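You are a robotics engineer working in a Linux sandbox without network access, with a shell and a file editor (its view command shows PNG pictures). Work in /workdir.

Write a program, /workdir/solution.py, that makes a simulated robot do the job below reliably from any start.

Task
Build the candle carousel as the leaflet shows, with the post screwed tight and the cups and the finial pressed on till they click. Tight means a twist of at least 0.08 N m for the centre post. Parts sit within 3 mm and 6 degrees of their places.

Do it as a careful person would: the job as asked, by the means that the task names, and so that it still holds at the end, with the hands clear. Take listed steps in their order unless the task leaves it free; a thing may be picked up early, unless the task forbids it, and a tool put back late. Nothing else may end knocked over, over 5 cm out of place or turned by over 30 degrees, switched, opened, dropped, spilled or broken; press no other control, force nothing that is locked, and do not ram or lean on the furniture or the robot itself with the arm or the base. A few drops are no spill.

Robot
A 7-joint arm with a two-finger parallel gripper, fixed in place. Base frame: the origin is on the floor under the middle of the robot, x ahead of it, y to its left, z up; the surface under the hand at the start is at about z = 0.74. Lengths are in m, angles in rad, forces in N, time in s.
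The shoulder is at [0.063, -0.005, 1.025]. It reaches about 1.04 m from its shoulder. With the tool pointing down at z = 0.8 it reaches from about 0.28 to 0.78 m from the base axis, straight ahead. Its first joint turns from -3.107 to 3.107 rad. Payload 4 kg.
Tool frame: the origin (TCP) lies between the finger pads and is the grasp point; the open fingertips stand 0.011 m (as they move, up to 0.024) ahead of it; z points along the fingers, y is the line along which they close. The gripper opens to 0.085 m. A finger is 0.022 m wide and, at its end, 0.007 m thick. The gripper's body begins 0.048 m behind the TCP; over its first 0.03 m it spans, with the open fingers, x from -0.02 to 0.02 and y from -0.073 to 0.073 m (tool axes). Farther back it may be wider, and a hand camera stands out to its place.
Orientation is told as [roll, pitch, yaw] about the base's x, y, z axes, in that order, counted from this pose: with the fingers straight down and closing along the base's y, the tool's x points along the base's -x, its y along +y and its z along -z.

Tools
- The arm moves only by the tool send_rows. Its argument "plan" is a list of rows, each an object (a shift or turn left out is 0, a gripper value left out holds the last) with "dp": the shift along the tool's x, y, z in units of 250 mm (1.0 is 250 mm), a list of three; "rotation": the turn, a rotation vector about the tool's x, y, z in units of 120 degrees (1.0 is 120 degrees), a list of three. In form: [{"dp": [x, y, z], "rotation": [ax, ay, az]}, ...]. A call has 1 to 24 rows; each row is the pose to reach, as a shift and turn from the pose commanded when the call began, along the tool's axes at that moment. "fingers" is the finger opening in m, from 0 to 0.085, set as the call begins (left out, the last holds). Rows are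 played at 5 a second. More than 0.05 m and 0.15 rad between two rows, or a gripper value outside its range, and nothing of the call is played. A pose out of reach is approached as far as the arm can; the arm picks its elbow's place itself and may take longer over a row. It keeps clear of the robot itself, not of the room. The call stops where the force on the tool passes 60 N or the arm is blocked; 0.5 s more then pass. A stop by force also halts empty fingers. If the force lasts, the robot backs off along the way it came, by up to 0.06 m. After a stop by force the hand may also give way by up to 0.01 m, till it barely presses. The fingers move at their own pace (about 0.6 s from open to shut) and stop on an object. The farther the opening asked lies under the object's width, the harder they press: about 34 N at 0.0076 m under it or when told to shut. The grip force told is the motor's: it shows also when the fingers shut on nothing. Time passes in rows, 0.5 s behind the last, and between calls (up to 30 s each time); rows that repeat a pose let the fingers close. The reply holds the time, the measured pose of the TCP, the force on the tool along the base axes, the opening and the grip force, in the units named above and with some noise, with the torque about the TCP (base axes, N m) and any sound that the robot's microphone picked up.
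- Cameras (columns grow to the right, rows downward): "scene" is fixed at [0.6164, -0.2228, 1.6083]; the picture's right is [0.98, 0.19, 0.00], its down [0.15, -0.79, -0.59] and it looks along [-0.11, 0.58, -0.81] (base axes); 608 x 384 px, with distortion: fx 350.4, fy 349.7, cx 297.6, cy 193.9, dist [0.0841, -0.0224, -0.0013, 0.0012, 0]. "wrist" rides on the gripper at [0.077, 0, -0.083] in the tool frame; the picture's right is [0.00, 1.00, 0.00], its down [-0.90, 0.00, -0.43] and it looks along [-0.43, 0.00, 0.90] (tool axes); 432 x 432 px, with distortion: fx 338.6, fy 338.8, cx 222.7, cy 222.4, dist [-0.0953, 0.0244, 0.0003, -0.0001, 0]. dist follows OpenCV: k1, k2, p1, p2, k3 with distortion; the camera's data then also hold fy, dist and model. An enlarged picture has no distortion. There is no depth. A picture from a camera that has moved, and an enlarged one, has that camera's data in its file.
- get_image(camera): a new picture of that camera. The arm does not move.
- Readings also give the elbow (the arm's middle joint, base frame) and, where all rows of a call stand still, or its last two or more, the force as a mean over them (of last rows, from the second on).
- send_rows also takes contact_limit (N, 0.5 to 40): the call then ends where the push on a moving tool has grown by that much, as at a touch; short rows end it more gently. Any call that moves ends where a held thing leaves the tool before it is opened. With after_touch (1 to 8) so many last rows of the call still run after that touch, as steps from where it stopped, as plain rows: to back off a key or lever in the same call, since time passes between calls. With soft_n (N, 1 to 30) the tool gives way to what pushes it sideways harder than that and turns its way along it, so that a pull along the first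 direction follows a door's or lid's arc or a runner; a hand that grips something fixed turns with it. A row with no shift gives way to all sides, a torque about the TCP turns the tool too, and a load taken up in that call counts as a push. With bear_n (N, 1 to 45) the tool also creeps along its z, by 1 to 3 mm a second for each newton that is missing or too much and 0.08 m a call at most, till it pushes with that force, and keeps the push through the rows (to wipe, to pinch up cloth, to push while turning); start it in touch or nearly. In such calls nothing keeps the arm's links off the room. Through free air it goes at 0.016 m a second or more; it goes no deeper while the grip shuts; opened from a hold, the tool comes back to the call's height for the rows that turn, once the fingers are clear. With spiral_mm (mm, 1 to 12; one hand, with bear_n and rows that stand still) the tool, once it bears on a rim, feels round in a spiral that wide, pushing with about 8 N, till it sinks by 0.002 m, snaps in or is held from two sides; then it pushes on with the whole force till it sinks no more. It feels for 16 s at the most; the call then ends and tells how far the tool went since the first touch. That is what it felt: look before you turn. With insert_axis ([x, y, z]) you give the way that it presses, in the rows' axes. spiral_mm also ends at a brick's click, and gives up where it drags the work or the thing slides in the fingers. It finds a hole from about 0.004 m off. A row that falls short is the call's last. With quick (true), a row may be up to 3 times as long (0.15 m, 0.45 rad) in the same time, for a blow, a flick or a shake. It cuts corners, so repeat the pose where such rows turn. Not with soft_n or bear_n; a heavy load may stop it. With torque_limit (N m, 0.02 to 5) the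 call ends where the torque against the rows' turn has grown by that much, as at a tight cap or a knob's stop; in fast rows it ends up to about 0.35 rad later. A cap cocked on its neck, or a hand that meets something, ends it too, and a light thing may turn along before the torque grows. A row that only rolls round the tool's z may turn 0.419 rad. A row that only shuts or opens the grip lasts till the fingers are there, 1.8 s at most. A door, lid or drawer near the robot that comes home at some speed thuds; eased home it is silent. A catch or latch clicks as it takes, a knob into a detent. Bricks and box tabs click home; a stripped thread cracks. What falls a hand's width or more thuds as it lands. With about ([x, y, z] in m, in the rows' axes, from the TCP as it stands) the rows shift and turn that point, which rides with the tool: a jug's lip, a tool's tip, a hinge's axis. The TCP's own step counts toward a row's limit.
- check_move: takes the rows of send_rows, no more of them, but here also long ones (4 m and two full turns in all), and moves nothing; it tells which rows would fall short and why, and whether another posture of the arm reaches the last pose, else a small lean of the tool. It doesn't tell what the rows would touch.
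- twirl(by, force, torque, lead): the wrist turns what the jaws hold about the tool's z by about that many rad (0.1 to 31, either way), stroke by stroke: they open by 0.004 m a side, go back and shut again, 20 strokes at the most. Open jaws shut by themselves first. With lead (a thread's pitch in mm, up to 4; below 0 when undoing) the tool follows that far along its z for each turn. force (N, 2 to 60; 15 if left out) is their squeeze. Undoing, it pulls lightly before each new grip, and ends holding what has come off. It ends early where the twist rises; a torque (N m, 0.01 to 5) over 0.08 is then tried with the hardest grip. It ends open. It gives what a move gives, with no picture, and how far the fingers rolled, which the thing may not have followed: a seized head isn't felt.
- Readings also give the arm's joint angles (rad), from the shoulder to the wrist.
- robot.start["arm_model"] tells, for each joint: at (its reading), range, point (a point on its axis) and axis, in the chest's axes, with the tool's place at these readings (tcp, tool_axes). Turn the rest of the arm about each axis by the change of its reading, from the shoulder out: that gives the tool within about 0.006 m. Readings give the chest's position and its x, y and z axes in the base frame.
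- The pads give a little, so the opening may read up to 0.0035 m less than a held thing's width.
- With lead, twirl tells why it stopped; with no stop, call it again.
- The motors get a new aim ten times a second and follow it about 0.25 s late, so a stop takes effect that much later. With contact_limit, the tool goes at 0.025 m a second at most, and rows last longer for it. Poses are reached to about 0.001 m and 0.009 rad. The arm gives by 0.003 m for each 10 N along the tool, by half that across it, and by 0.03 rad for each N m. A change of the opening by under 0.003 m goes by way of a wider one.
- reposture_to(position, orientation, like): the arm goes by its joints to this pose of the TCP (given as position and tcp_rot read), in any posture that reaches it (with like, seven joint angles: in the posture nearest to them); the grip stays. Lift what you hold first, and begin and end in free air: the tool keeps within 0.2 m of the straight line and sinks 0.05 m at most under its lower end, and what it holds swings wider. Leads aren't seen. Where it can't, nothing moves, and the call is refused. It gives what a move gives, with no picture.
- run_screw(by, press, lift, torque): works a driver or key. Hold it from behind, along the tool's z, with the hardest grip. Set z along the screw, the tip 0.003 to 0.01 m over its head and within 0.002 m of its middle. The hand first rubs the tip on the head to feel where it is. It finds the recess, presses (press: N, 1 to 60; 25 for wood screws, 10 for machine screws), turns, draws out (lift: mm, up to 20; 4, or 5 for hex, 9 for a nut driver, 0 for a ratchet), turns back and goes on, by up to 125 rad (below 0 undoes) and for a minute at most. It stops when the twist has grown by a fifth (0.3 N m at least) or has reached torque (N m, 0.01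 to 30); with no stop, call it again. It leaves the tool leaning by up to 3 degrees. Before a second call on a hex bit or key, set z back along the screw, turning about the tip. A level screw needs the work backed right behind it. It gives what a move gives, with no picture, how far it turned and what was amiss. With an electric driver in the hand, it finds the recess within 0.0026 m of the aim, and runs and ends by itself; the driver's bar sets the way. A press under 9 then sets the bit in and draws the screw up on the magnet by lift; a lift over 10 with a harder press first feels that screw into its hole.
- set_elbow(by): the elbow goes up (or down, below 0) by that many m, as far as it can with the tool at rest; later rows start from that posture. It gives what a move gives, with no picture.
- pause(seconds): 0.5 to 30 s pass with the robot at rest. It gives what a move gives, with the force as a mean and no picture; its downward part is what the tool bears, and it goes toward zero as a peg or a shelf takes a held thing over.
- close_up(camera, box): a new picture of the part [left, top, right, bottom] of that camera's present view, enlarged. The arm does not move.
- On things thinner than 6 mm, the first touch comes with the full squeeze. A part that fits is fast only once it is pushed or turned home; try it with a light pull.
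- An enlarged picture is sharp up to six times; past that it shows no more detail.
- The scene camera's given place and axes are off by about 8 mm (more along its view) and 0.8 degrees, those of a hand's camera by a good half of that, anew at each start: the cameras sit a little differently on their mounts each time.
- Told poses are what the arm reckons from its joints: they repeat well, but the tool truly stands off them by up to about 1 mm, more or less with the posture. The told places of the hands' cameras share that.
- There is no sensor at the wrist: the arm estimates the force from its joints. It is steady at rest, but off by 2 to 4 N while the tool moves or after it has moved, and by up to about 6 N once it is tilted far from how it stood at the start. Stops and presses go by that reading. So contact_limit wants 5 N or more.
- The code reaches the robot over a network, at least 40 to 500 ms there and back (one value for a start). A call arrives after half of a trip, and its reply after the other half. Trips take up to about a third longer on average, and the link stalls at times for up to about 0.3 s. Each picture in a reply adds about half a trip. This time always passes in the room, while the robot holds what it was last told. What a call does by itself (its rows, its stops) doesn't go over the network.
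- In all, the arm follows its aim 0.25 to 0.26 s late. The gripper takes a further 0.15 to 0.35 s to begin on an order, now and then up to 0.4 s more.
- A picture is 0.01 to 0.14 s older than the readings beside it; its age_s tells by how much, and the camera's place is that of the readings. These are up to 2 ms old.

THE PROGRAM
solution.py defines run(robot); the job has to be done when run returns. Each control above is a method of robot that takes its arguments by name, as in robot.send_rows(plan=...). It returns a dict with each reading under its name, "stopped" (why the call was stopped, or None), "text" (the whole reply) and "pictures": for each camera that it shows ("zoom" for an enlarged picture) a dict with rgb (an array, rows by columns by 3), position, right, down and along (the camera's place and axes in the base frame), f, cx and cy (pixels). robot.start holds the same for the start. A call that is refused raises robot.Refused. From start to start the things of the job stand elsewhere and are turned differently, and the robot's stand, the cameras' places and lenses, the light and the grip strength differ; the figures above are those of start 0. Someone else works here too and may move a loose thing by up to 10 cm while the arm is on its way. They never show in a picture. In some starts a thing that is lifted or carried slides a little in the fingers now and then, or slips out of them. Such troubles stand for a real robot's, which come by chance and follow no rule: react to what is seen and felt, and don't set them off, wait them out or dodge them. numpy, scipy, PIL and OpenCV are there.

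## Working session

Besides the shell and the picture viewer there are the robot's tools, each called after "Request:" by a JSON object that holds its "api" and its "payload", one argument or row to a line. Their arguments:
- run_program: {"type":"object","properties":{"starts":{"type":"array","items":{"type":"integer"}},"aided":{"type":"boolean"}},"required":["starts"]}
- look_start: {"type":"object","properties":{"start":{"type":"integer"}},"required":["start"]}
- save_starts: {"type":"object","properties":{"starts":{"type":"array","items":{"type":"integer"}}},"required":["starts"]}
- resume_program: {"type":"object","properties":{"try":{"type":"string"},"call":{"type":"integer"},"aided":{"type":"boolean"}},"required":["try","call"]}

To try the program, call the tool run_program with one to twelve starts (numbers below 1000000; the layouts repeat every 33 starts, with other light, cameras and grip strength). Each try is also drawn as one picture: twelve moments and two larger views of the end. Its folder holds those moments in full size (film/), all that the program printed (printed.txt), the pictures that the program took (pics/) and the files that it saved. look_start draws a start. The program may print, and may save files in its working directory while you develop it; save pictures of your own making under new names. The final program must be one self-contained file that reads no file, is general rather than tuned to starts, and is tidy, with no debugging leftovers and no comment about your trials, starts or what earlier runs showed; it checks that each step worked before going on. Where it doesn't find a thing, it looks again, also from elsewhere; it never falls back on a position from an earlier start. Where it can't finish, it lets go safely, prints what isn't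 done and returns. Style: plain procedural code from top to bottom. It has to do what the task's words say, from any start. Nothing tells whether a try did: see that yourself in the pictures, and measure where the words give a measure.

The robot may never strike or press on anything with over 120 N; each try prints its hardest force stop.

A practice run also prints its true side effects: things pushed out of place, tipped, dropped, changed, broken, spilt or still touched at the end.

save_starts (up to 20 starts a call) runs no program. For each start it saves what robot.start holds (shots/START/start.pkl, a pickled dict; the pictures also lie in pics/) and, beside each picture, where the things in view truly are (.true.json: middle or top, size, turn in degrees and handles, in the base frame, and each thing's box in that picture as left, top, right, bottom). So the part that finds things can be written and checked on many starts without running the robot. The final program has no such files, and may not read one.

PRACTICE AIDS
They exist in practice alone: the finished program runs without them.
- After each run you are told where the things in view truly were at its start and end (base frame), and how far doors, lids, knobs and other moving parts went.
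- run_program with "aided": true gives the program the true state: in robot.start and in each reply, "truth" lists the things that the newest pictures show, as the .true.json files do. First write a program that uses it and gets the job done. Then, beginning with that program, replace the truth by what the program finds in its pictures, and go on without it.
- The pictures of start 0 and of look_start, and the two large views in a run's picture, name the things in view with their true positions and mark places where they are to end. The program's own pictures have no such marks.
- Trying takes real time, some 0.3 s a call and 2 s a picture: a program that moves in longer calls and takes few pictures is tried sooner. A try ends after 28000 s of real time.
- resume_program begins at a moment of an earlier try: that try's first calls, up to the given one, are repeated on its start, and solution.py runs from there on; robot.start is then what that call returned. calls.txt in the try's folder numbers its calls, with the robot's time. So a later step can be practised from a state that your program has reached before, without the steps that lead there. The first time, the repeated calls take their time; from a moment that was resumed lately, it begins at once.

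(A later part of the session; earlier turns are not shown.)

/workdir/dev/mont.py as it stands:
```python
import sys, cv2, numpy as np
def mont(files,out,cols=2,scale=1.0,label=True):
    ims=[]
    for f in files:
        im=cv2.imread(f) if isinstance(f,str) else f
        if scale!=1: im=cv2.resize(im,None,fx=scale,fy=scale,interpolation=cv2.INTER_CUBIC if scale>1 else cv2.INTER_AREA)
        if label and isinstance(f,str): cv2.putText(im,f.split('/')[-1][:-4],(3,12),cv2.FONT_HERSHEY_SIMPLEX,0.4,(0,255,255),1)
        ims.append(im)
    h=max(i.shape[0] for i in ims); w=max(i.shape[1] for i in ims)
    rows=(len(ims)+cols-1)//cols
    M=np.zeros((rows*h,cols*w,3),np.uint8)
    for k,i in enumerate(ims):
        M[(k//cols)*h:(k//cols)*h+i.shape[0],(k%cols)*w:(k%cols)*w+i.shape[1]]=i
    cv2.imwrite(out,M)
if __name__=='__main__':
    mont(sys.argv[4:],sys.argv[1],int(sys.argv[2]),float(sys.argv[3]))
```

```bash
cd /workdir; sed -n 1,340p dev/src/5_build.py
```

```text
# ---------------------------------------------------------------- picking up

def seat_of(kind, slot):
    """A part as it is to sit on what has been built so far."""
    foot = built('foot')[0]
    p, R = foot['p'], turn(UP * (yaw_of(foot['R']) + THIRD / 2))
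    if kind == 'cup':
        p = p + foot['R'] @ level(slot * THIRD) * PEG_CIRCLE
    elif kind == 'tealight':
        p = built('cup')[slot]['p']
    elif kind in ('finial', 'drop'):
        fan = built('fan')[0]
        p = fan['p'] + fan['R'] @ (0.042 * UP if kind == 'finial' else RING_CIRCLE * level(slot * THIRD) + 0.01 * UP)
    return dict(new_thing(kind, (p[0], p[1], foot['p'][2] + PARTS[kind]['seat']), R), slot=slot)


def rating(p, R, opening, points, back=0.06 * UP, spare=0.0):
    """How good a pose is to come to from a place farther back: room for the hand, and a wrist far from its stops."""
    roll = max(abs(wrist_roll(at, R, spare)) for at in (p, p + back))
    if roll > 2.6 - 8 * spare or p[2] + hand_corners(R, opening)[2:, ..., 2].min() < TABLE + 0.012:
        return -1.0
    places = [*np.linspace(p, p + back, 2 + int(np.linalg.norm(back) / 0.035)), p + back + 0.05 * UP]
    room = min(clearance(at, R, opening, points) for at in places)
    change = abs(wrap(heading_of(R) - heading_of(world['R'])))
    return min(room, 0.016) - 0.1 * (room < 0.0005) - 0.0005 * roll - 0.0007 * change


def best_placing(held, slot, spare=0.0):
    """The best tool pose that has a held part on its seat, as (rating, p, R)."""
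    seat, part = seat_of(held['kind'], slot), PARTS[held['kind']]
    points = obstacles()
    distance = apart(points.T, seat['p'])
    points = points[(distance > part['width'] / 2 + 0.005) & (distance < 0.45)]
    count = 3 if held['kind'] == 'fan' else 24
    poses = [turn(UP * k * 2 * np.pi / count) @ seat['R'] @ held['R'].T for k in range(count)]
    poses = [(seat['p'] - R @ held['p'], R) for R in poses]
    return max(((rating(p, R, part['gape'], points, (part['travel'] + 0.02) * UP, spare), p, R) for p, R in poses),
               key=lambda choice: choice[0])


def surroundings(thing):
    """Points on what the hand has to keep clear of at a loose part."""
    points = [obstacles(thing)]
    if floor_of(thing) < TABLE + 0.004:
        unknown = np.vstack([clutter(0), thing.get('beside', np.zeros((0, 3)))])
        points += [unknown + 0.012 * UP, unknown + 0.034 * UP]
    points = np.vstack(points)
    distance = apart(points.T, thing['p'])
    own = 0 if fallen(thing) else PARTS[thing['kind']]['width'] / 2 + 0.006
    return points[(distance > own) & (distance < 0.4) & (points[:, 2] > floor_of(thing) + 0.003)]


def new_grip(p, R, back, width, gape, merit, direct=True):
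    """A way to take a part: back is the way off with it, and direct tells that it can be built in so."""
    return dict(p=p, R=R, back=back, width=width, gape=gape, merit=merit, direct=direct)


def way_up(thing):
    """The direction from which the hand comes onto a standing part."""
    return thing['R'][:, 2] if slant_of(thing['R']) > 0.1 else UP


def grip_pose(thing, heading, tilt):
    """The tool pose that takes a standing part, its axis running across the pads from their low corner."""
    part, R = PARTS[thing['kind']], shortest_turn(UP, way_up(thing)) @ hand_axes(heading, tilt)
    aside = np.clip(-0.015 * tilt, -0.006, 0.006)
    height = part['tips'] + (0.011 - abs(aside)) * abs(np.sin(tilt))
    return point_on(thing, height) - R @ (aside, 0, fingertip(part['width'])), R


def standing_grips(thing, slot, points):
    """Grips on a standing part from which it can be built in; the hand is tilted only if it has to be."""
    part, best = PARTS[thing['kind']], -1.0
    for tilt in (0, 0.15, 0.3, 0.45, 0.6, -0.2, 0.75):
        penalty = abs(tilt) * (0.04 if thing['kind'] == 'post' else 0.012)
        if best > 0.012 - penalty:
            continue
        poses = [grip_pose(thing, heading_of(world['R']) + k * np.pi / 12, tilt) for k in range(24)]
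        choices = [(rating(p, R, part['gape'], points), p, R) for p, R in poses]
        for merit, p, R in sorted(choices, key=lambda choice: -choice[0])[:8 if thing['kind'] == 'fan' else 1]:
            merit = min(merit, best_placing(in_hand(thing, p, R), slot, 0.013)[0]) - penalty
            best = max(best, merit)
            yield new_grip(p, R, 0.04 * way_up(thing), part['width'], part['gape'], merit)


def low_place(thing, R, height, width):
    """The TCP that has a point of a lying part's axis best on the pads, and how firm that is.

    The fingertips keep off what the part lies on and, as far as they can, off its lower end.
    """
    aside, depth = np.mgrid[-0.007:0.0071:0.001, 0.002:0.012:0.0005].reshape(2, -1)
    places = point_on(thing, height) - np.c_[aside, 0 * aside, fingertip(width) - depth] @ R.T
    tips = places[:, None] + hand_corners(R, width)[0].reshape(-1, 3)
    over_floor = tips[..., 2].min(1) - max(floor_of(thing), TABLE) - 0.0012
    over_end = ((tips - thing['p']) @ thing['R'][:, 2]).min(1) - (0.048 if thing['kind'] == 'drop' else 0.001)
    firmness = np.minimum(np.minimum(depth, 0.011 - np.abs(aside)), 0.006) + 10 * np.minimum(over_floor, 0)
    best = np.argmax(firmness + (0.2 if thing['kind'] == 'drop' else 1) * np.minimum(over_end, 0))
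    return places[best], firmness[best]


def pinch_on(thing, p, R):
    """The height on a part's axis at which a tool pose has the pads."""
    return (p + 0.016 * R[:, 2] - thing['p']) @ thing['R'][:, 2]


def cant_of(held):
    """The hand's tilt at which a part in it stands upright."""
    return np.arctan2(held['R'][0, 2], -held['R'][2, 2])


def resting_tilts(held, spare=0.0):
    """The hand's tilts at which the part in it would rest on the table, as (its quarter turns from upright, tilt)."""
    kind, lying = held['kind'], PARTS[held['kind']]['lying']
    if abs(held['R'][1, 2]) > 0.5:
        return [(1, 0.0)]
    slants = [(0, 0)] * (kind != 'drop') + [(1, lying), (1, -lying)] + [(2, np.pi)] * (kind in ('cup', 'tealight'))
    tilts = [(turns, wrap(cant_of(held) + slant)) for turns, slant in slants]
    return [(turns, tilt) for turns, tilt in tilts if -0.86 + spare < tilt < 1.1 - spare]


def way_off(p, R, gape, points):
    """The best way off with a part, as (rating, way): straight up, or else sideways out from under the fan."""
    tall, ahead = points[points[:, 2] > TABLE + 0.06], 0.13 * level(heading_of(R))
    if rating(p, R, gape, tall, 0.1 * UP) > 0:
        return rating(p, R, gape, points, 0.04 * UP), 0.04 * UP
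    ways = [way for way in (-0.11 * R[:, 2], 0.03 * UP - ahead, 0.03 * UP + ahead) if rating(p, R, gape, tall, way) > 0]
    return max(((rating(p, R, gape, points, way) - 0.008, way) for way in ways), key=lambda choice: choice[0],
               default=(-1.0, UP))


def hands_across(thing, angle):
    """Tool axes within reach that close at about an angle to a part's axis, each with how far off that is."""
    axis, far = thing['R'][:, 2], middle_of(thing) + 0.03 * level(bearing(thing['p'])) + 0.06 * UP
    for heading in np.arctan2(axis[1], axis[0]) + np.arange(12) * np.pi / 6:
        for tilt in np.linspace(-0.7, 1, 11):
            if abs(angle_between(axis, level(heading + np.pi / 2)) - angle) < 0.35:
                R = leaned(far, hand_axes(heading, tilt), far)[1]
                yield R, abs(angle_between(axis, R[:, 1]) - angle)


def fallen_grips(thing, slot, points):
    """Grips on a part that has fallen: best such as get it upright, else such as turn or move it."""
    kind, part = thing['kind'], PARTS[thing['kind']]
    holds = [(np.pi / 2, height, width) for height, width in part['holds']]
    if part['height'] < 0.07 and abs(thing['R'][2, 2]) < 0.2:
        holds.append((0, part['height'] / 2, part['height']))
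    for number, (angle, height, width) in enumerate(holds):
        for R, skew in hands_across(thing, angle):
            p, firmness = low_place(thing, R, height, width)
            merit, back = way_off(p, R, width + 0.012, points)
            if merit < -0.5:
                continue
            merit = min(merit, 0.008) + 2 * firmness - 0.003 * number - 0.15 * skew - 0.03 * abs(R[2, 1])
            held = in_hand(thing, p, R)
            direct = (number == 0 and skew < 0.05 and abs(cant_of(held)) < (1.3 if kind == 'drop' else 0.3)
                      and best_placing(held, slot, 0.013)[0] > 0)
            turns, tilt = (0, cant_of(held)) if direct else min(resting_tilts(held, 0.1), default=(4, 0))
            merit -= 0.02 * max(turns, number > 0) + 0.004 * abs(tilt)
            yield new_grip(p, R, back, width, width + 0.012, merit, direct)


def best_grip(thing, slot):
    points = surroundings(thing)
    under_fan = any(apart(thing['p'], fan['p']) < 0.11 and thing['p'][2] < TABLE + 0.06 for fan in built('fan'))
    grips = (fallen_grips if fallen(thing) or under_fan else standing_grips)(thing, slot, points)
    return max(grips, key=lambda grip: grip['merit'], default=dict(merit=-1.0))


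def come_over(thing, slot, close):
    """Brings the open hand well over a part or close over it, set for the best grip, and gives that grip."""
    grip = best_grip(thing, slot)
    if grip['merit'] < -0.5:
        raise Mishap(f'the {thing["kind"]} is out of reach')
    p, R, way = grip['p'], grip['R'], unit(grip['back'])
    dev_log('  grip', grip['merit'], 'roll', wrist_roll(p, R), 'tilt', np.arcsin(R[2, 0]), grip['width'], grip['direct'], grip['back'])  #D
    over = p + way * ((surface(thing) @ way).max() - ((p + hand_corners(R, grip['gape'])[0]) @ way).min())
    if not close:
        travel(over + grip['back'] + 0.023 * way, R, fingers=grip['gape'])
        return grip
    if not lined_up(over, R) or fallen(thing):
        travel(over + grip['back'], R, fingers=grip['gape'])
    move(*leaned(over + 0.008 * way, R, over + 0.008 * way), contact_limit=12)
    return grip


def remeasure(thing, view, slack, rise=0.00005):
    """A part's fit near where it was, at the same height unless it may rise."""
    sway = 0.02 if floor_of(thing) > TABLE + 0.004 or slant_of(thing['R']) > 0.02 else 0.002
    return refine(thing, [view], [slack, slack, rise, sway, sway, 0.05], pivot=PARTS[thing['kind']]['tips'],
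                  reach=0.0015 + slack / 2, others=all_but(thing))


def still_there(thing, slot):
    """Looks from well above whether a standing part is where it was."""
    come_over(thing, slot, close=False)
    view = look()
    poses = [(thing['p'][2] - TABLE, R) for R in attitudes(thing['kind'], [0])]
    found = [fit for fit in find(thing['kind'], view, all_but(thing), poses) if apart(fit['p'], thing['p']) < 0.02]
    found += [fit for fit in [remeasure(thing, view, 0.003)] if fit['match'] > 0.8]
    dev_show('wide', [view], found[:1], thing)  #D
    if found:
        thing.update(found[0])
        note_cover([view])
    return bool(found)


def reach_round(thing, grip):
    """Measures a part from close by and brings the open fingers round it; tells whether that worked."""
    view = look(middle_of(thing), size_of(thing['kind']) + 0.008)
    fit = remeasure(thing, view, 0.003)
    free = remeasure(fit, view, 0.003, 0.01)
    dev_show('near', [view], [fit], thing)  #D
    dev_log('  free z', (free['p'][2] - fit['p'][2]) * 1e3, thing['kind'])  #D
    if fit['match'] < 0.55 or free['p'][2] - fit['p'][2] > 0.003 or free['match'] > fit['match'] + 0.25:
        return False
    pinch = pinch_on(thing, grip['p'], grip['R'])
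    p, R, way = grip['p'] + point_on(fit, pinch) - point_on(thing, pinch), grip['R'], unit(grip['back'])
    thing.update(fit)
    over = way * ((world['p'] - p) @ way - 0.004)
    move(p + over, R)
    centre_over(p + over)
    shift(way * ((p - world['aim'][0]) @ way), 0.005, contact_limit=9)
    arrived = (world['p'] - p) @ way < 0.0025
    if not arrived and 'beside' in thing:
        dev_log('PRINT bump', (world['p'] - p) @ way)  #D
        rake(thing)
    return arrived


def rake(thing):
    """Draws a part away from what it lies against, with the finger that has come down on that."""
    points, across = surroundings(thing), unit(world['R'][:, 1] * (1, 1, 0))
    points = points[points[:, 2] < TABLE + 0.06]
    way = max((across, -across), key=lambda way: apart(points.T, middle_of(thing) + 0.02 * way).min(initial=1.0))
    shift(0.003 * UP)
    shift(0.022 * way, 0.003, contact_limit=9)


def close_on(thing, width, gape):
    """Shuts the fingers on a part and measures how it sits in them; tells whether they have it."""
    if not -0.004 < set_fingers(width - 0.006 if thing['kind'] == 'tealight' else 0.0) - width < 0.002:
        set_fingers(gape)
        return False
    view = look(middle_of(thing), size_of(thing['kind']) + 0.006)
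    fit = remeasure(thing, view, 0.001)
    dev_show('gripped', [view], [fit], thing)  #D
    world['loose'] = [other for other in world['loose'] if other is not thing]
    held = in_hand(fit if fit['match'] > 0.5 else thing, world['p'], world['R'])
    world['held'] = dict(new_thing(held['kind'], held['p'], held['R']), width=width, gape=gape, home=thing)
    dev_log('  held', world['held']['p'] * 1e3, world['held']['R'][:, 2])  #D
    return True


def free_spots():
    """The roomiest places on the table that are handy to reach."""
    bare = (world['cover'] == 1).astype(np.uint8)
    spots = table_grid()[::4, ::4].reshape(-1, 3)
    room = 0.01 * cv2.distanceTransform(bare, cv2.DIST_L2, 3)[::4, ::4].ravel()
    handy = np.abs(apart(spots.T, SHOULDER) - 0.5) < 0.14
    points = obstacles()
    merits = [min(free, apart(points.T, spot).min(), 0.11) - 0.04 * apart(spot, world['p'])
              for spot, free in zip(spots[handy], room[handy])]
    return spots[handy][np.argsort(merits)[-8:]]


def resting_places(held):
    """Ways to set a held part down, as (rating, p, R): upright if it can be, else laid ready for a new grip."""
    home = held['home']
    places = [(spot, turns, tilt) for spot in free_spots() for turns, tilt in resting_tilts(held)]
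    if slant_of(home['R']) < 0.1:
        places.append((np.r_[home['p'][:2], floor_of(home)], 0, cant_of(held)))
    for spot, turns, tilt in places:
        points = surroundings(new_thing(held['kind'], spot))
        for R in (hand_axes(k * np.pi / 6, tilt) for k in range(12)):
            part = carried(held, np.zeros(3), R)
            p = spot - np.r_[middle_of(part)[:2], floor_of(part)]
            merit = rating(p, R, held['gape'], points) - 0.04 * turns
            if turns == 1 and merit > -0.5:
                heading = np.arctan2(part['R'][1, 2], part['R'][0, 2])
                merit += max(-0.02, *(rating(spot + 0.012 * UP - 0.018 * axes[:, 2], axes, held['gape'], points,
                                             0.1 * UP, 0.03)
                                      for axes in (hand_axes(heading, -0.7), hand_axes(heading + np.pi, 1.0))))
            yield merit, p, R


def set_down():
    """Sets the held part down gently, and gives it as a loose thing."""
    merit, p, R = max(resting_places(world['held']), key=lambda choice: choice[0], default=(-1, None, None))
    dev_log('PRINT set down', merit, p, R is not None and np.arcsin(R[2, 0]))  #D
    if merit < -0.5:
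        R = world['held']['home']['R'] @ world['held']['R'].T
        p = world['held']['home']['p'] - R @ world['held']['p']
    travel(p + 0.04 * UP, R)
    before = floor_of(held_part()[0])
    measure_held()
    centre_over(p)
    shift((p[2] - world['aim'][0][2] + before - floor_of(held_part()[0])) * UP, 0.003, contact_limit=7)
    part = let_go()
    thing = dict(new_thing(part['kind'], part['p'], part['R']), sure=False)
    world['loose'].append(thing)
    lift(surface(thing)[:, 2].max() + 0.05 - world['p'][2])
    return thing


def take(thing, slot):
    """Grips and lifts a part, looking at it on the way; gives the grip, or None if that did not work."""
    if slant_of(thing['R']) <= 0.1 and not still_there(thing, slot):
        return None
    grip = come_over(thing, slot, close=True)
    taken = reach_round(thing, grip) and close_on(thing, grip['width'], grip['gape'])
    shift(grip['back'], 0.01 if floor_of(thing) > TABLE + 0.004 else 0.02)
    return grip if taken else None


def fetch(kind, slot):
    """Takes a part of the kind; one that has fallen over is set down handily first, if need be."""
    things = [thing for thing in world['loose'] if thing['kind'] == kind]
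    if not things:
        world['empty spots'] = []
        raise Mishap(f'no {kind} is to be seen')
    thing = max(things, key=lambda thing: best_grip(thing, slot)['merit'] if thing['sure'] else 1)
    for _ in range(8):
        if not thing['sure']:
            examine(thing)
        grip = take(thing, slot)
        if grip is None:
            thing['sure'] = False
        elif grip['direct']:
            world['empty spots'] = []
            return
        else:
            measure_held()
            thing = set_down()
    raise Mishap(f'the {kind} cannot be taken')


# ---------------------------------------------------------------- building in

def measure_held():
    """Looks how the part sits in the fingers now, and tells whether it could be made out.
```

```bash
cd /workdir; sed -n 340,660p dev/src/5_build.py; cat dev/src/6_main.py
```

```text
    """Looks how the part sits in the fingers now, and tells whether it could be made out.

    One picture tells its distance poorly, so a small shift is taken for a slide straight down.
    """
    part = held_part()[0]
    kind, pivot = part['kind'], pinch_on(part, world['p'], world['R'])
    view = look(middle_of(part) - 0.004 * UP, size_of(kind) + 0.014)
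    axes, reach = hand_axes(heading_of(world['R']), 0), max(0.002, size_of(kind) / 15)
    guesses = [nudged(part, -down * UP, swing * axes[:, 1], pivot)
               for swing in (0, -0.15, 0.15, -0.3, 0.3) for down in (0, 0.004, 0.008, 0.013, -0.005)]
    fit = best_fit(guesses, [view], [0.003, 0.0003, 0.005, 0.01, 0.1, 0.1], axes, pivot, reach)
    dev_show('in hand', [view], [fit], part)  #D
    aside = (point_on(fit, pivot) - point_on(part, pivot)) * (1, 1, 0)
    if np.linalg.norm(aside) < (0.003 if kind == 'post' else 0.002):
        fit = dict(refine(nudged(fit, -aside), [view], [1e-6, 0.0003, 0.005, 0.01, 0.1, 0.1], axes, pivot, 0.002),
                   match=fit['match'])
        dev_show('locked', [view], [fit], part)  #D
    twist = np.linalg.norm(turn_vector(part['R'].T @ fit['R'])) if kind == 'fan' else slant_of(part['R'].T @ fit['R'])
    if fit['match'] > 0.45 and (np.linalg.norm(fit['p'] - part['p']) > 0.001 or twist > 0.035):
        world['held'] = in_hand(fit, world['p'], world['R'])
        dev_slid(fit, part, pivot)  #D
    return fit['match'] > 0.45


def fit_fan(view, fan, sway):
    return refine(fan, [view], [0.0005, 0.0005, 0.0002, sway, sway, 0.2], pivot=0.0205, reach=0.005,
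                  others=built('finial') + built('drop') + held_part())


def set_fan(p, R):
    """Notes the fan's pose, and moves the finial and the hung drops along."""
    built('fan')[0].update(p=p, R=R)
    for thing in built('finial') + built('drop'):
        thing.update(seat_of(thing['kind'], thing['slot']))


def find_fan():
    """Looks from above which way the fan stands on its needle, and in which rings the drops hang."""
    fan = built('fan')[0]
    for view in views_round(fan['p'], 0.12, 0.26):
        brass, teal = colour_evidence('fan', view, held_part()), colour_evidence('drop', view, held_part())
        guesses = [dict(fan, R=turn(UP * yaw)) for yaw in np.radians(np.arange(0, 120, 5))]
        guesses = sorted(guesses, key=lambda guess: -best_overlap(guess, view, brass, 0)[0])[:4]
        fit = max((fit_fan(view, guess, 0.05) for guess in guesses), key=lambda fit: fit['match'])
        dev_show('find fan', [view], [fit], fan)  #D
        if fit['match'] > 0.6:
            scores = []
            for k in range(3):
                set_fan(fit['p'], fit['R'] @ turn(UP * k * THIRD))
                scores.append(sum(best_overlap(drop, view, teal, 8)[0] for drop in built('drop')))
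            set_fan(fit['p'], fit['R'] @ turn(UP * np.argmax(scores) * THIRD))
            return
    raise Mishap('the fan is not to be seen on its needle')


def measure_fan():
    """Looks how the fan has turned and tipped on its needle."""
    fan = built('fan')[0]
    view = look(fan['p'], 0.11)
    guesses = [nudged(fan, twist=UP * yaw) for yaw in (0, -0.08, 0.08)]
    fit = max((fit_fan(view, guess, 0.05) for guess in guesses), key=lambda fit: fit['match'])
    dev_show('fan', [view], [fit], fan)  #D
    if fit['match'] > 0.6:
        set_fan(fit['p'], fit['R'])
    else:
        find_fan()


def measure_seat(kind, slot):
    """Looks at the part that the held one is to sit on."""
    if kind in ('finial', 'drop'):
        measure_fan()
        return
    base = built('cup')[slot] if kind == 'tealight' else built('foot')[0]
    view = look(middle_of(base), size_of(base['kind']) + 0.015)
    guesses = [base] + [nudged(base, 0.004 * level(k * np.pi / 3)) for k in range(6) if kind == 'tealight']
    fit = refit_level(guesses, view, all_but(base))
    dev_show('seat', [view], [fit], base)  #D
    if fit['match'] < 0.45:
        raise Mishap('the carousel is not where it was')
    base.update(p=np.r_[fit['p'][:2], base['p'][2]], R=turn(UP * yaw_of(fit['R'])))


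def hover(kind, slot, height):
    """Brings the held part to a height over its first touch with the seat."""
    merit, p, R = best_placing(world['held'], slot)
    dev_log('  placing', merit, 'roll', wrist_roll(p, R), 'tilt', np.arcsin(R[2, 0]))  #D
    if merit < -0.5:
        raise BadGrip(f'the {kind} cannot be built in as it is held')
    p = p + PARTS[kind]['travel'] * UP
    if height > 0.03 or not lined_up(p, R):
        travel(p + 0.04 * UP, R)
    if height < 0.03:
        move(p + height * UP, R, 0.015)


def line_up(kind, slot):
    """Brings the held part just over its seat, looking at both on the way down, and gives the seat."""
    for height in (0.04, 0.010):
        hover(kind, slot, height)
        if not measure_held():
            raise BadGrip(f'the {kind} has shifted too far in the fingers')
        measure_seat(kind, slot)
    hover(kind, slot, 0.004)
    seat = seat_of(kind, slot)
    centre_over(seat['p'], world['held']['p'])
    return seat


def gap_over(seat):
    return held_part()[0]['p'][2] - seat['p'][2]


def lower(seat, beyond, limit, step=0.002):
    """Lowers the held part toward a little beyond its seat, till the force rises by the limit."""
    reading = shift(-(gap_over(seat) + beyond) * UP, step, contact_limit=limit)
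    dev_log('  lowered: gap', gap_over(seat) * 1e3, 'off', (held_part()[0]['p'] - seat['p'])[:2] * 1e3, 'F', reading['ft_force'])  #D
    return reading


def feel_in(force):
    """Lets the arm feel round for the hole."""
    down = (-UP @ world['aim'][1]).tolist()
    return play([world['aim']] * 2, bear_n=force, spiral_mm=3, insert_axis=down)


def let_go():
    """Opens the fingers round the held part, and gives the part as it stood."""
    part = held_part()[0]
    world['held'] = None
    set_fingers(part['gape'])
    return part


def press_on(seat, search):
    """Presses a cup or the finial on till it clicks."""
    lower(seat, 0.006, 15, 0.001)
    if search and not world['fast'] and gap_over(seat) > 0.005:
        shift(0.010 * UP)
        feel_in(16)
    if seat['kind'] == 'finial' and not world['fast'] and gap_over(seat) < 0.005:
        lower(seat, 0.005, 10, 0.001)
    return world['fast'] or seat['kind'] == 'cup' and gap_over(seat) < 0.005


def press_home(seat):
    """Presses on a cup's floor with the shut fingertips, which also sets it level."""
    R = world['aim'][1]
    tips = np.array([np.clip(-0.03 * R[2, 0], -0.005, 0.005), 0, fingertip(0.0)])
    p = seat['p'] + 0.016 * UP - R @ tips
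    set_fingers(0.0)
    move(p + 0.012 * UP, R, 0.015)
    shift(-0.03 * UP, 0.0015, contact_limit=22)
    if not world['fast']:
        shift(-0.01 * UP, 0.001, contact_limit=12)
    dev_log('  thumb', (world['p'] - p) * 1e3, world['reading']['ft_force'], world['fast'])  #D
    lift(0.06, fingers=0.025)
    set_fingers(PARTS['cup']['gape'])
    if not world['fast']:
        raise Mishap('the cup does not click')


def set_in(seat, search):
    """Lowers a tealight into its cup, or the fan onto the needle."""
    lower(seat, 0.001, 6)
    if 0.002 < gap_over(seat) < PARTS[seat['kind']]['travel'] - 0.003:
        lower(seat, 0.001, 8)
    elif search and gap_over(seat) > 0.002:
        feel_in(9)
    return gap_over(seat) < 0.003


def hang_in(seat, _search):
    """Lowers a drop into its ring, and steers the ring to midway between two tealights."""
    for depth in (0.0, 0.022):
        if depth and shift(-depth * UP, 0.003, contact_limit=6)['stopped']:
            return False
        view = look(seat['p'] + 0.045 * UP, 0.04)
        fit = fit_fan(view, built('fan')[0], 0.02)
        dev_show('ring', [view], [fit], built('fan')[0])  #D
        if fit['match'] < 0.45:
            return False
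        set_fan(fit['p'], fit['R'])
        seat = seat_of('drop', seat['slot'])
        dev_log('  ring off', (held_part()[0]['p'] - seat['p'])[:2] * 1e3)  #D
        if apart(held_part()[0]['p'], seat['p']) > 0.003:
            return False
        centre_over(seat['p'], world['held']['p'])
    steer_fan()
    tips = world['p'][2] + hand_corners(world['R'], PARTS['drop']['gape'])[0, ..., 2].min()
    short = np.clip(PARTS['drop']['travel'] - (tips - held_part()[0]['p'][2]), 0, 0.008)
    lower(seat, -short, 6, 0.003)
    return gap_over(seat) < short + 0.003


def steer_fan():
    """Turns the fan, by the drop that is held in one of its rings, to stand as the leaflet shows."""
    wanted = seat_of('fan', 0)
    spoke = (held_part()[0]['p'] - wanted['p']) * (1, 1, 0)
    angle = wrap(yaw_of(wanted['R']) - np.arctan2(spoke[1], spoke[0]), THIRD)
    dev_log('  steer', np.degrees(angle))  #D
    if abs(angle) > 0.015:
        p, R = world['aim']
        shares = np.linspace(0, 1, 3 + int(abs(angle) / 0.04))[1:]
        play([(p + turn(UP * angle * s) @ spoke - spoke, R) for s in shares], contact_limit=8)
        fan = built('fan')[0]
        set_fan(fan['p'], turn(UP * angle) @ fan['R'])


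def screw_in(seat, search):
    """Stands the post on the stud, takes it along the tool's axis if it is not, and screws it tight."""
    lower(seat, 0.0, 6)
    if search and gap_over(seat) > 0.007:
        feel_in(9)
    if gap_over(seat) > 0.007:
        return False
    held = world['held']
    if np.hypot(*held['p'][:2]) > 0.0015 or held['R'][2, 2] > -np.cos(0.02):
        regrip_post(seat)
    for _ in range(6):
        reading = note(world['robot'].twirl(by=31, force=15, torque=0.12, lead=1.0))
        if 'torque asked' in (reading['stopped'] or ''):
            world['fast'] = True
            return True
    let_go()
    raise Mishap('the post does not come tight')


def regrip_post(seat):
    """Lets the post stand on the stud and takes it again, along the tool's axis."""
    post = let_go()
    heading = heading_of(world['R'])
    move(*grip_pose(seat, heading, 0), contact_limit=9)
    view = look(middle_of(post), 0.08)
    fit = refine(post, [view], [0.0003, 0.0003, 0.001, 0.1, 0.1, 0.01], pivot=0.004, reach=0.008)
    dev_show('standing post', [view], [fit], post)  #D
    p, R = grip_pose(dict(seat, p=np.r_[seat['p'][:2], fit['p'][2]]), heading, 0)
    move(p, R)
    centre_over(p)
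    if not close_on(fit, post['width'], post['gape']):
        raise Mishap('the fingers missed the post')


def seen_on(seat, views, highest=0.003):
    """The part as the first of the views shows it on its seat, or None if none of them does."""
    kind = seat['kind']
    guesses = [nudged(seat, height * UP) for height in (0, -0.002, 0.002, -0.005, 0.005, 0.008)]
    others = [thing for thing in world['built'] if thing is not seat]
    sag = 0.007 if kind == 'drop' else 0.003
    for view in views:
        fit = best_fit(guesses, [view], [0.002, 0.002, 0.002, 0.03, 0.03, 0.1], reach=max(0.002, size_of(kind) / 15),
                       others=others)
        fit['score'] = best_overlap(fit, view, colour_evidence(kind, view, []), 0)[0]
        dev_show('seated', [view], [fit], seat)  #D
        if (fit['match'] > 0.6 and fit['score'] > 0.15 and apart(middle_of(fit), seat['p']) < 0.003
                and -sag < fit['p'][2] - seat['p'][2] < max(sag, highest)):
            return fit
    return None


def views_of(thing):
    """Pictures of a thing: from here, then from other sides, each taken only when it is asked for."""
    size = size_of(thing['kind'])
    yield look(middle_of(thing), size + 0.012)
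    yield from views_round(middle_of(thing), size + 0.012, 0.18 + size)


def check_seated(seat):
    """Looks whether a part sits, and then counts it as built."""
    fit = seen_on(seat, views_of(seat), 0.0015 if seat['kind'] in ('post', 'cup') else 0.0025)
    if not fit or slant_of(fit['R']) > 0.1:
        raise Mishap(f'the {seat["kind"]} does not sit in its place')
    world['built'].append(dict(seat, R=fit['R']) if seat['kind'] == 'fan' else seat)


def build_in(kind, slot):
    """Fetches a part, puts it in its place and checks that it sits."""
    world['fast'] = False
    if not world['held']:
        fetch(kind, slot)
    part = PARTS[kind]
    put_in = {'post': screw_in, 'cup': press_on, 'finial': press_on, 'drop': hang_in}.get(kind, set_in)
    for attempt in range(4):
        seat = line_up(kind, slot)
        world['fast'] = False
        if put_in(seat, attempt > 0):
            break
        dev_log('PRINT retry', kind)  #D
        shift((part['travel'] + 0.02 - gap_over(seat)) * UP, 0.005)
    else:
        raise BadGrip(f'the {kind} does not go in')
    if kind == 'fan':
        seat['R'] = held_part()[0]['R']
    let_go()
    lift(part['height'] - part['tips'] + 0.03)
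    if kind == 'cup':
        press_home(seat)
    check_seated(seat_of(kind, slot) if kind == 'drop' else seat)


def draw_foot_near():
    """Slides the foot a little toward the robot, by a peg, if the post could not be screwed in upright."""
    foot = built('foot')[0]
    excess = apart(foot['p'], SHOULDER) - 0.675
    if excess < 0.01:
        return
    inward = bearing(foot['p']) + np.pi
    points = obstacles(foot)
    ways = [level(inward + angle) * min(excess / np.cos(angle), 0.045) for angle in (0, 0.3, -0.3, 0.6, -0.6)]
    way = max(ways, key=lambda way: min(apart(points.T, foot['p'] + way).min(), 0.105))
    spokes = [foot['R'] @ level(slot * THIRD) for slot in range(3)]
    p = foot['p'] + PEG_CIRCLE * max(spokes, key=lambda spoke: spoke @ way) + (0.017 + fingertip(0.008)) * UP
    R = hand_axes(bearing(p) + np.pi / 2, 0)
    travel(p + 0.04 * UP, R, fingers=0.03)
    move(p + 0.012 * UP, R)
    if not move(p, R, 0.003, contact_limit=9)['stopped'] and set_fingers(0.0) > 0.004:
        shift(way, 0.004)
        foot['p'] = foot['p'] + way
    set_fingers(0.03)
    shift(0.04 * UP)
    find_carousel()
# ---------------------------------------------------------------- the job

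def steps_left():
    return [(kind, slot) for kind in ORDER for slot in range(PARTS[kind]['count'])
            if slot not in [thing['slot'] for thing in built(kind)]]


def search_seats():
    """Looks whether a part has come to rest on an open seat; one that does not sit right counts as loose."""
    steps = steps_left()
    for kind, slot in [step for step in steps if step[0] == steps[0][0]]:
        seat = seat_of(kind, slot)
        fit = seen_on(seat, views_of(seat), 0.01)
        holds = kind in ('tealight', 'fan', 'drop') or world['fast'] and (kind, slot) == steps[0]
        if fit and holds and fit['p'][2] < seat['p'][2] + (0.007 if kind == 'drop' else 0.0025):
            world['built'].append(seat)
        elif fit:
            world['loose'].append(dict(fit, sure=False))


def take_stock():
    """Lifts the hand clear and finds out where everything stands."""
    if not world['held']:
        set_fingers(float(np.clip(world['reading']['width'], 0.02, WIDE_OPEN)))
    lift(max(TABLE + 0.3 - world['p'][2], 0.03), 0.03)
    right_wrist()
    raise_elbow()
    if world['built']:
        find_carousel()
    if built('fan'):
        find_fan()
    if world['held']:
        return
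    world['loose'] = []
    if world['built']:
        search_seats()
    survey()
    if not world['built']:
        calibrate()
    if not built('post'):
        draw_foot_near()


def inspect():
    """Looks the finished carousel over; the highest drop is hung anew if the fan stands askew or tipped."""
    for _ in range(3):
        find_fan()
        fits = []
        for thing in built('drop') + built('finial') + built('tealight'):
            fits.append(seen_on(thing, views_of(thing)))
            if not fits[-1]:
                world.update(built=[other for other in world['built'] if other is not thing], fast=True)
                raise Mishap(f'a {thing["kind"]} has left its place')
        fan = built('fan')[0]
        askew = abs(wrap(yaw_of(fan['R']) - yaw_of(seat_of('fan', 0)['R']), THIRD))
        dev_log('FINAL', np.degrees(askew), np.degrees(slant_of(fan['R'])))  #D
        if askew < 0.03 and slant_of(fan['R']) < 0.022:
            return
        drop, fit = min(zip(built('drop'), fits), key=lambda pair: pair[0]['p'] @ fan['R'][:, 2])
        world.update(built=[other for other in world['built'] if other is not drop], loose=[fit])
        build_in('drop', drop['slot'])


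def withdraw():
    """Leaves the hand empty and clear of everything."""
    for _ in range(3):
        try:
            if world['held']:
                set_down()
            lift(max(TABLE + 0.33 - world['p'][2], 0.02), 0.03)
            return
        except (Mishap, world['robot'].Refused) as mishap:
            print(f'While withdrawing: {mishap}')


def run(robot):
    world.clear()
    world.update({'robot': robot, 'first pictures': robot.start['pictures'], 'skins': {}, 'lens error': np.zeros(6),
                  'leaflet': None, 'cover': np.zeros(table_grid().shape[:2], int),
                  'built': [], 'loose': [], 'empty spots': [], 'held': None, 'fast': False})
    world['reading error'] = robot.start['position'] - tool_pose(make_view(robot.start['pictures']['wrist']))[0]
    note(robot.start)
    work(robot)  #D
def work(robot):  #D
    problem, setbacks = None, []
    while setbacks.count(steps_left()) < TRIES_PER_STEP:
        try:
            if isinstance(problem, BadGrip) and world['held']:
                set_down()
            take_stock()
            for kind, slot in steps_left():
                dev_step(kind, slot)  #D
                build_in(kind, slot)
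            dev_step('end', 0)  #D
            inspect()
            problem = None
            break
        except (Mishap, robot.Refused, ValueError, LookupError, cv2.error) as mishap:
            isinstance(mishap, Mishap) or dev_log('PRINT NOT A MISHAP', __import__('traceback').format_exc())  #D
            print(f'Trying again: {mishap}')
            problem = mishap
            setbacks.append(steps_left())
            dev_save('mishap', look(), [])  #D
    withdraw()
    if problem:
        left = ', '.join(f'{kind} {slot + 1}' for kind, slot in steps_left()) or 'the last check'
        print(f'Not done: {left}; {problem}.')
    else:
        print('The carousel is built.')
```

```bash
cd /workdir; cat dev/build.py dev/slip.py dev/ed.py dev/s.sh dev/l.sh dev/resume.py dev/off.py; cat dev/devlog.py
```

```text
import sys,glob,re
mode=sys.argv[1] if len(sys.argv)>1 else 'dev'
s='\n\n\n'.join(open(f).read().strip('\n') for f in sorted(glob.glob('dev/src/*.py')))+'\n'
if mode=='final': s=''.join(l for l in s.splitlines(True) if not l.rstrip().endswith('#D'))
else: s+='\n\n'+open('dev/devlog.py').read()
for extra in sys.argv[2:]: s+='\n'+open(extra).read()
open('solution.py','w').write(s); compile(s,'solution.py','exec'); print(len(s.splitlines()),'lines')
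# practice only: lets go of each kind of part once while it is carried
SLIP_KINDS=['post','cup','tealight','fan','finial','drop','drop']
_play=play
def play(poses, **options):
    held=world['held']
    if held and held['kind'] in SLIP_KINDS and not options and 'beside' not in held['home']:
        rng=np.random.default_rng(int(world['reading']['clock']*1000))
        lifting=apart(poses[-1][0],held['home']['p'])<0.03 and poses[-1][0][2]>world['p'][2]+0.03 and rng.random()<0.3
        if lifting or len(poses)>5 and apart(poses[0][0],poses[-1][0])>0.08:
            SLIP_KINDS.remove(held['kind'])
            k=len(poses)-1 if lifting else int(rng.integers(1,len(poses)-2))
            _play(poses[:k]); world['held']=None
            dev_log('PRINT FORCED SLIP',held['kind'],k,len(poses),'lifting' if lifting else '')
            _play(poses[k:k+4],fingers=held['width']+0.012)
            world['held']=held; lose_part()
    return _play(poses, **options)
H='dev/src/1_head.py'; V='dev/src/2_vision.py'; M='dev/src/3_motion.py'; S='dev/src/4_survey.py'; B='dev/src/5_build.py'
def sub(f,a,b):
    s=open(f).read(); assert s.count(a)==1,(f,a,s.count(a)); open(f,'w').write(s.replace(a,b))
def fn(f,name,new):
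    import re
    s=open(f).read(); m=re.search(r'^def %s\(.*?(?=^\S|\Z)'%name,s,re.S|re.M); assert m,name
    m=re.compile(r'^def %s\(.*?\n(?=\n\n\S|\s*\Z)'%name,re.S|re.M).search(s)
    rest=s[m.end():] if new else s[m.end():].lstrip('\n')
    open(f,'w').write(s[:m.start()]+new.lstrip('\n')+rest)
Z='dev/src/6_main.py'
#!/bin/bash
for d in runs/$(printf %03d $1)_start${2:-*}; do echo "== $d"; grep -E "PRINT|SLID|NOT|>>" $d/log.txt | grep -v -E ">> heard: snap w|row [0-9]+: touch w|touch \| heard: snap w|snap \| stopped in row [0-9]+: touch|fingers rolled|arm can: row 1 w|N w 0|slipped out|heard: thud|>> (heard: snap . )?stops so far: [0-9]+ w" | sed -E 's/ sc [0-9.]+ / /; s/np.float64//; s/ q \[.*//; s/Trying again: //' | cut -c1-230; done
#!/bin/bash
# l.sh run start from-regex to-regex
awk "/$3/{p=1} p{print} p&&/$4/{exit}" runs/$(printf %03d $1)_start$2/log.txt | grep -v -E "centred|free z|row [0-9]+: touch w| held \[" | awk '/examined/{if(++n%3) next} {print}' | sed -E 's/ q \[.*//; s/np.float64//g; s/ yaw [-0-9.]+//g; s/ sc 0.00//; s/ +/ /g; s/^\[[0-9]+ (c[0-9]+)\]/\1/' | cut -c1-170
# usage: resume.py statefile(pkl of picture or state) body.py  -> solution.py that loads the state and runs body(robot)
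import sys,pickle,base64,zlib,subprocess,re
d=pickle.load(open(sys.argv[1],'rb')); st=d.get('state',d)
n=int(re.search(r'start(\d+)',sys.argv[1]).group(1))
if 'first pictures' not in st:
    import os,glob
    f=(glob.glob(f'runs/*_start{n}/first.pkl')+[''])[0]
    st['first pictures']=pickle.load(open(f,'rb')) if os.path.exists(f) else pickle.load(open(f'shots/{n}/start.pkl','rb'))['pictures']
blob=base64.b64encode(zlib.compress(pickle.dumps(st))).decode()
open('tmp/res.py','w').write(open(sys.argv[2]).read()+f'''
def run(robot):
    import base64,zlib
    robot=DevRobot(robot)
    world.update({{'robot':robot,'skins':{{}},'cover':np.zeros(table_grid().shape[:2],int)}}); world.update(pickle.loads(zlib.decompress(base64.b64decode("{blob}"))))
    world.pop('aim',None); note(robot.start); body(robot)
''')
subprocess.run(['python3','dev/build.py','dev','tmp/res.py'])
import sys,glob,pickle,json,time; sys.path.insert(0,'dev')
from mont import mont
for f in sorted(glob.glob('dev/src/*.py')): exec(compile(''.join('\n' if l.rstrip().endswith('#D') else l for l in open(f)),f,'exec'))
np.set_printoptions(precision=4,suppress=True,linewidth=170)
world.update({'skins':{},'lens error':np.zeros(6),'leaflet':None,'built':[],'loose':[],'held':None,'empty spots':[],'bumps':np.zeros((0,3)),'cover':np.zeros(table_grid().shape[:2],int)})
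def load(pat):
    out=[pickle.load(open(f,'rb')) for f in sorted(glob.glob(pat))]
    for d in out:
        if d['rgb'].ndim<3: d['rgb']=cv2.imdecode(d['rgb'],1)
    return out
def V(p):
    if 'state' in p: world.update(p['state'])
    return hand_view(p,p['width'])
def pic(run,n): return load(f'runs/{run:03d}_*/v{n:03d}.pkl')[0]
def draw(view,things,others=()):
    im=view['rgb'][:,:,::-1].astype(np.uint8).copy()
    for t in things:
        X,_=visible_edges(t,view,others)
        for u in project(view,X@t['R'].T+t['p']): cv2.circle(im,tuple(np.round(u*16).astype(int)),6,(0,255,0),-1,cv2.LINE_AA,4)
    return im
def show(t): return f"{t['kind']} {t['p']} yaw {np.degrees(yaw_of(t['R'])):.1f} slant {np.degrees(slant_of(t['R'])):.1f} score {t.get('score',0):.2f} match {t.get('match',0):.2f}"
def L(r,s,n): return load(f'runs/{r:03d}_start{s}/v{n:03d}.pkl')[0]
def ST(r,s,c):
    import re
    fs={int(re.search(r'state_(\d+)',f).group(1)):f for f in glob.glob(f'runs/{r:03d}_start{s}/state_*')}
    world.update(pickle.load(open(fs[max(k for k in fs if k<=c)],'rb')))
def ev3(ev): return np.dstack([ev*255]*3).astype(np.uint8)
import pickle, time
np.set_printoptions(precision=2, suppress=True, linewidth=200)
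DEV = dict(n=0, calls=0)
def dev_log(*a):
    s=' '.join(f'{x:.4f}' if isinstance(x, float) else str(x) for x in a)
    with open('log.txt','a') as f: f.write(f"[{world['reading']['clock']:.0f} c{DEV['calls']}] {s}\n")
def dev_reading(r):
    extra=[l for l in r['text'].split('\n') if not l.startswith(('clock','position','tcp_rot','ft_force','mean force','wrist_torque','width','grasp_force','joint','elbow','chest'))]
    if extra: dev_log('  >>', ' | '.join(extra).replace("the force on the tool changed by as much as was asked; the commanded pose now lies on the row's line, as far along as the tool got",'touch'), 'w', r['width'], 'g', r['grasp_force'], 'q', np.array(r['joint angles']))
NAMES=dict(foot='carousel foot',fan='carousel fan',post='centre post',cup='brass cup',tealight='tealight',drop='hanging drop',finial='flame finial')
def dev_thing(t):
    s=f"{t['kind']} {np.round(t['p']*1e3,1)} yaw {np.degrees(yaw_of(t['R'])):.1f} slant {np.degrees(slant_of(t['R'])):.1f} sc {t.get('score',0):.2f} m {t.get('match',0):.2f}"
    T=[x for x in DEV.get('truth') or [] if x['name']==NAMES[t['kind']]]
    if T:
        x=min(T,key=lambda x:np.linalg.norm(x['centre']-middle_of(t))); s+=f" |T d {np.round((middle_of(t)-x['centre'])*1e3,1)} yaw {x['yaw']} tilt {x['tilt']}"
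    return s
def dev_draw(view,things):
    im=view['rgb'][:,:,::-1].astype(np.uint8).copy()
    for t in things:
        X,_=visible_edges(t,view,[o for o in all_but(None)+held_part() if o['kind']!=t['kind'] or np.linalg.norm(o['p']-t['p'])>0.02])
        for u in project(view,X@t['R'].T+t['p']): cv2.circle(im,tuple(np.round(u*16).astype(int)),8,(0,255,0),-1,cv2.LINE_AA,4)
    return im
def dev_save(tag,view,things):
    cv2.imwrite(f"v{view['n']:03d}_{tag.replace(' ','_')}.jpg",dev_draw(view,things))
def dev_show(tag,views,fits,before=None):
    for v,f in zip(views,fits):
        dev_save(tag,v,[f]); DEV['truth']=v.get('truth')
        d='' if before is None else f" moved {np.round((f['p']-before['p'])@hand_axes(heading_of(world['R']),0)*1e3,2)} {np.degrees(slant_of(before['R'].T@f['R'])):.1f}deg"
        dev_log(f"  v{v['n']}",tag,dev_thing(f)+d)
def dev_survey(views,low,high):
    dev_log('survey',low,high,'leaflet',world['leaflet'],'missing',missing())
    DEV['truth']=sum([v.get('truth') or [] for v in views],[])
    for t in world['loose']: dev_log('   ',dev_thing(t))
    for v in views: dev_save('survey',v,all_but(None))
def dev_state(): return {k:v for k,v in world.items() if k not in ('robot','skins','reading','first pictures')}
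def dev_step(kind,slot):
    dev_log('STEP',kind,slot,'cpu',time.process_time(),'q',np.array(world['reading']['joint angles']))
    pickle.dump(dev_state(),open(f"state_{DEV['calls']}.pkl",'wb'))
_look=look
def look(*a):
    v=_look(*a); v['n']=DEV['n']; DEV['n']+=1; v['truth']=DEV['last'].get('truth')
    d=dict(DEV['last']['pictures']['zoom']); d.update(tp=world['p'],tR=world['R'],width=world['reading']['width'],truth=v['truth'],state={k:x for k,x in dev_state().items() if k!='cover'})
    d['rgb']=cv2.imencode('.png',d['rgb'])[1]
    pickle.dump(d,open(f"v{v['n']:03d}.pkl",'wb')); return v
class DevRobot:
    def __init__(s,r): s.r=r; s.start=r.start; s.Refused=r.Refused
    def __getattr__(s,k):
        f=getattr(s.r,k)
        def g(**kw):
            DEV['calls']+=1; DEV['last']=f(**kw); return DEV['last']
        return g
_run=run; _print=print
def print(*a): _print(*a); dev_log('PRINT',*a)
def run(robot):
    pickle.dump(robot.start['pictures'],open('first.pkl','wb')); _run(DevRobot(robot))
def dev_truth(tag,kind,p):
    v=look(p,0.035); T=[x for x in v['truth'] or [] if x['name']==NAMES[kind]]; r=world['reading']
    x=min(T,key=lambda x:np.linalg.norm(x['centre']-p)) if T else None
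    dev_save(tag,v,[]); dev_log(tag,'z',world['p'][2],'F',r['ft_force'],'rot',r['tcp_rot'],x and (x['centre'],x['tilt'],x['foot_top_z']))
def dev_slid(fit,part,pivot):
    d=(point_on(fit,pivot)-point_on(part,pivot)); A=hand_axes(heading_of(world['R']),0); r=np.degrees(turn_vector(fit['R']@part['R'].T))
    dev_log('  SLID' if np.linalg.norm(d)>0.002 or np.linalg.norm(r)>3 else '  adj',fit['kind'],d@A*1e3,r@A)
```

```bash
cd /workdir; ls runs/027_start66/v08[5-9]* runs/027_start66/v09* | grep jpg; python3 dev/mont.py tmp/m66.png 3 1 $(ls runs/027_start66/v08[5-9]*.jpg runs/027_start66/v09*.jpg | head -9); python3 dev/mont.py tmp/m78.png 3 1 runs/027_start78/v24[1-3]*.jpg runs/027_start76/v299*.jpg runs/027_start76/v30[01]*.jpg
```

```text
runs/027_start66/v085_seated.jpg
runs/027_start66/v086_seated.jpg
runs/027_start66/v087_seated.jpg
runs/027_start66/v088_seated.jpg
runs/027_start66/v089_seated.jpg
runs/027_start66/v090_seated.jpg
runs/027_start66/v091_survey.jpg
runs/027_start66/v092_survey.jpg
runs/027_start66/v093_survey.jpg
runs/027_start66/v094_survey.jpg
runs/027_start66/v095_survey.jpg
runs/027_start66/v096_survey.jpg
runs/027_start66/v097_survey.jpg
runs/027_start66/v098_survey.jpg
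runs/027_start66/v099_survey.jpg
```

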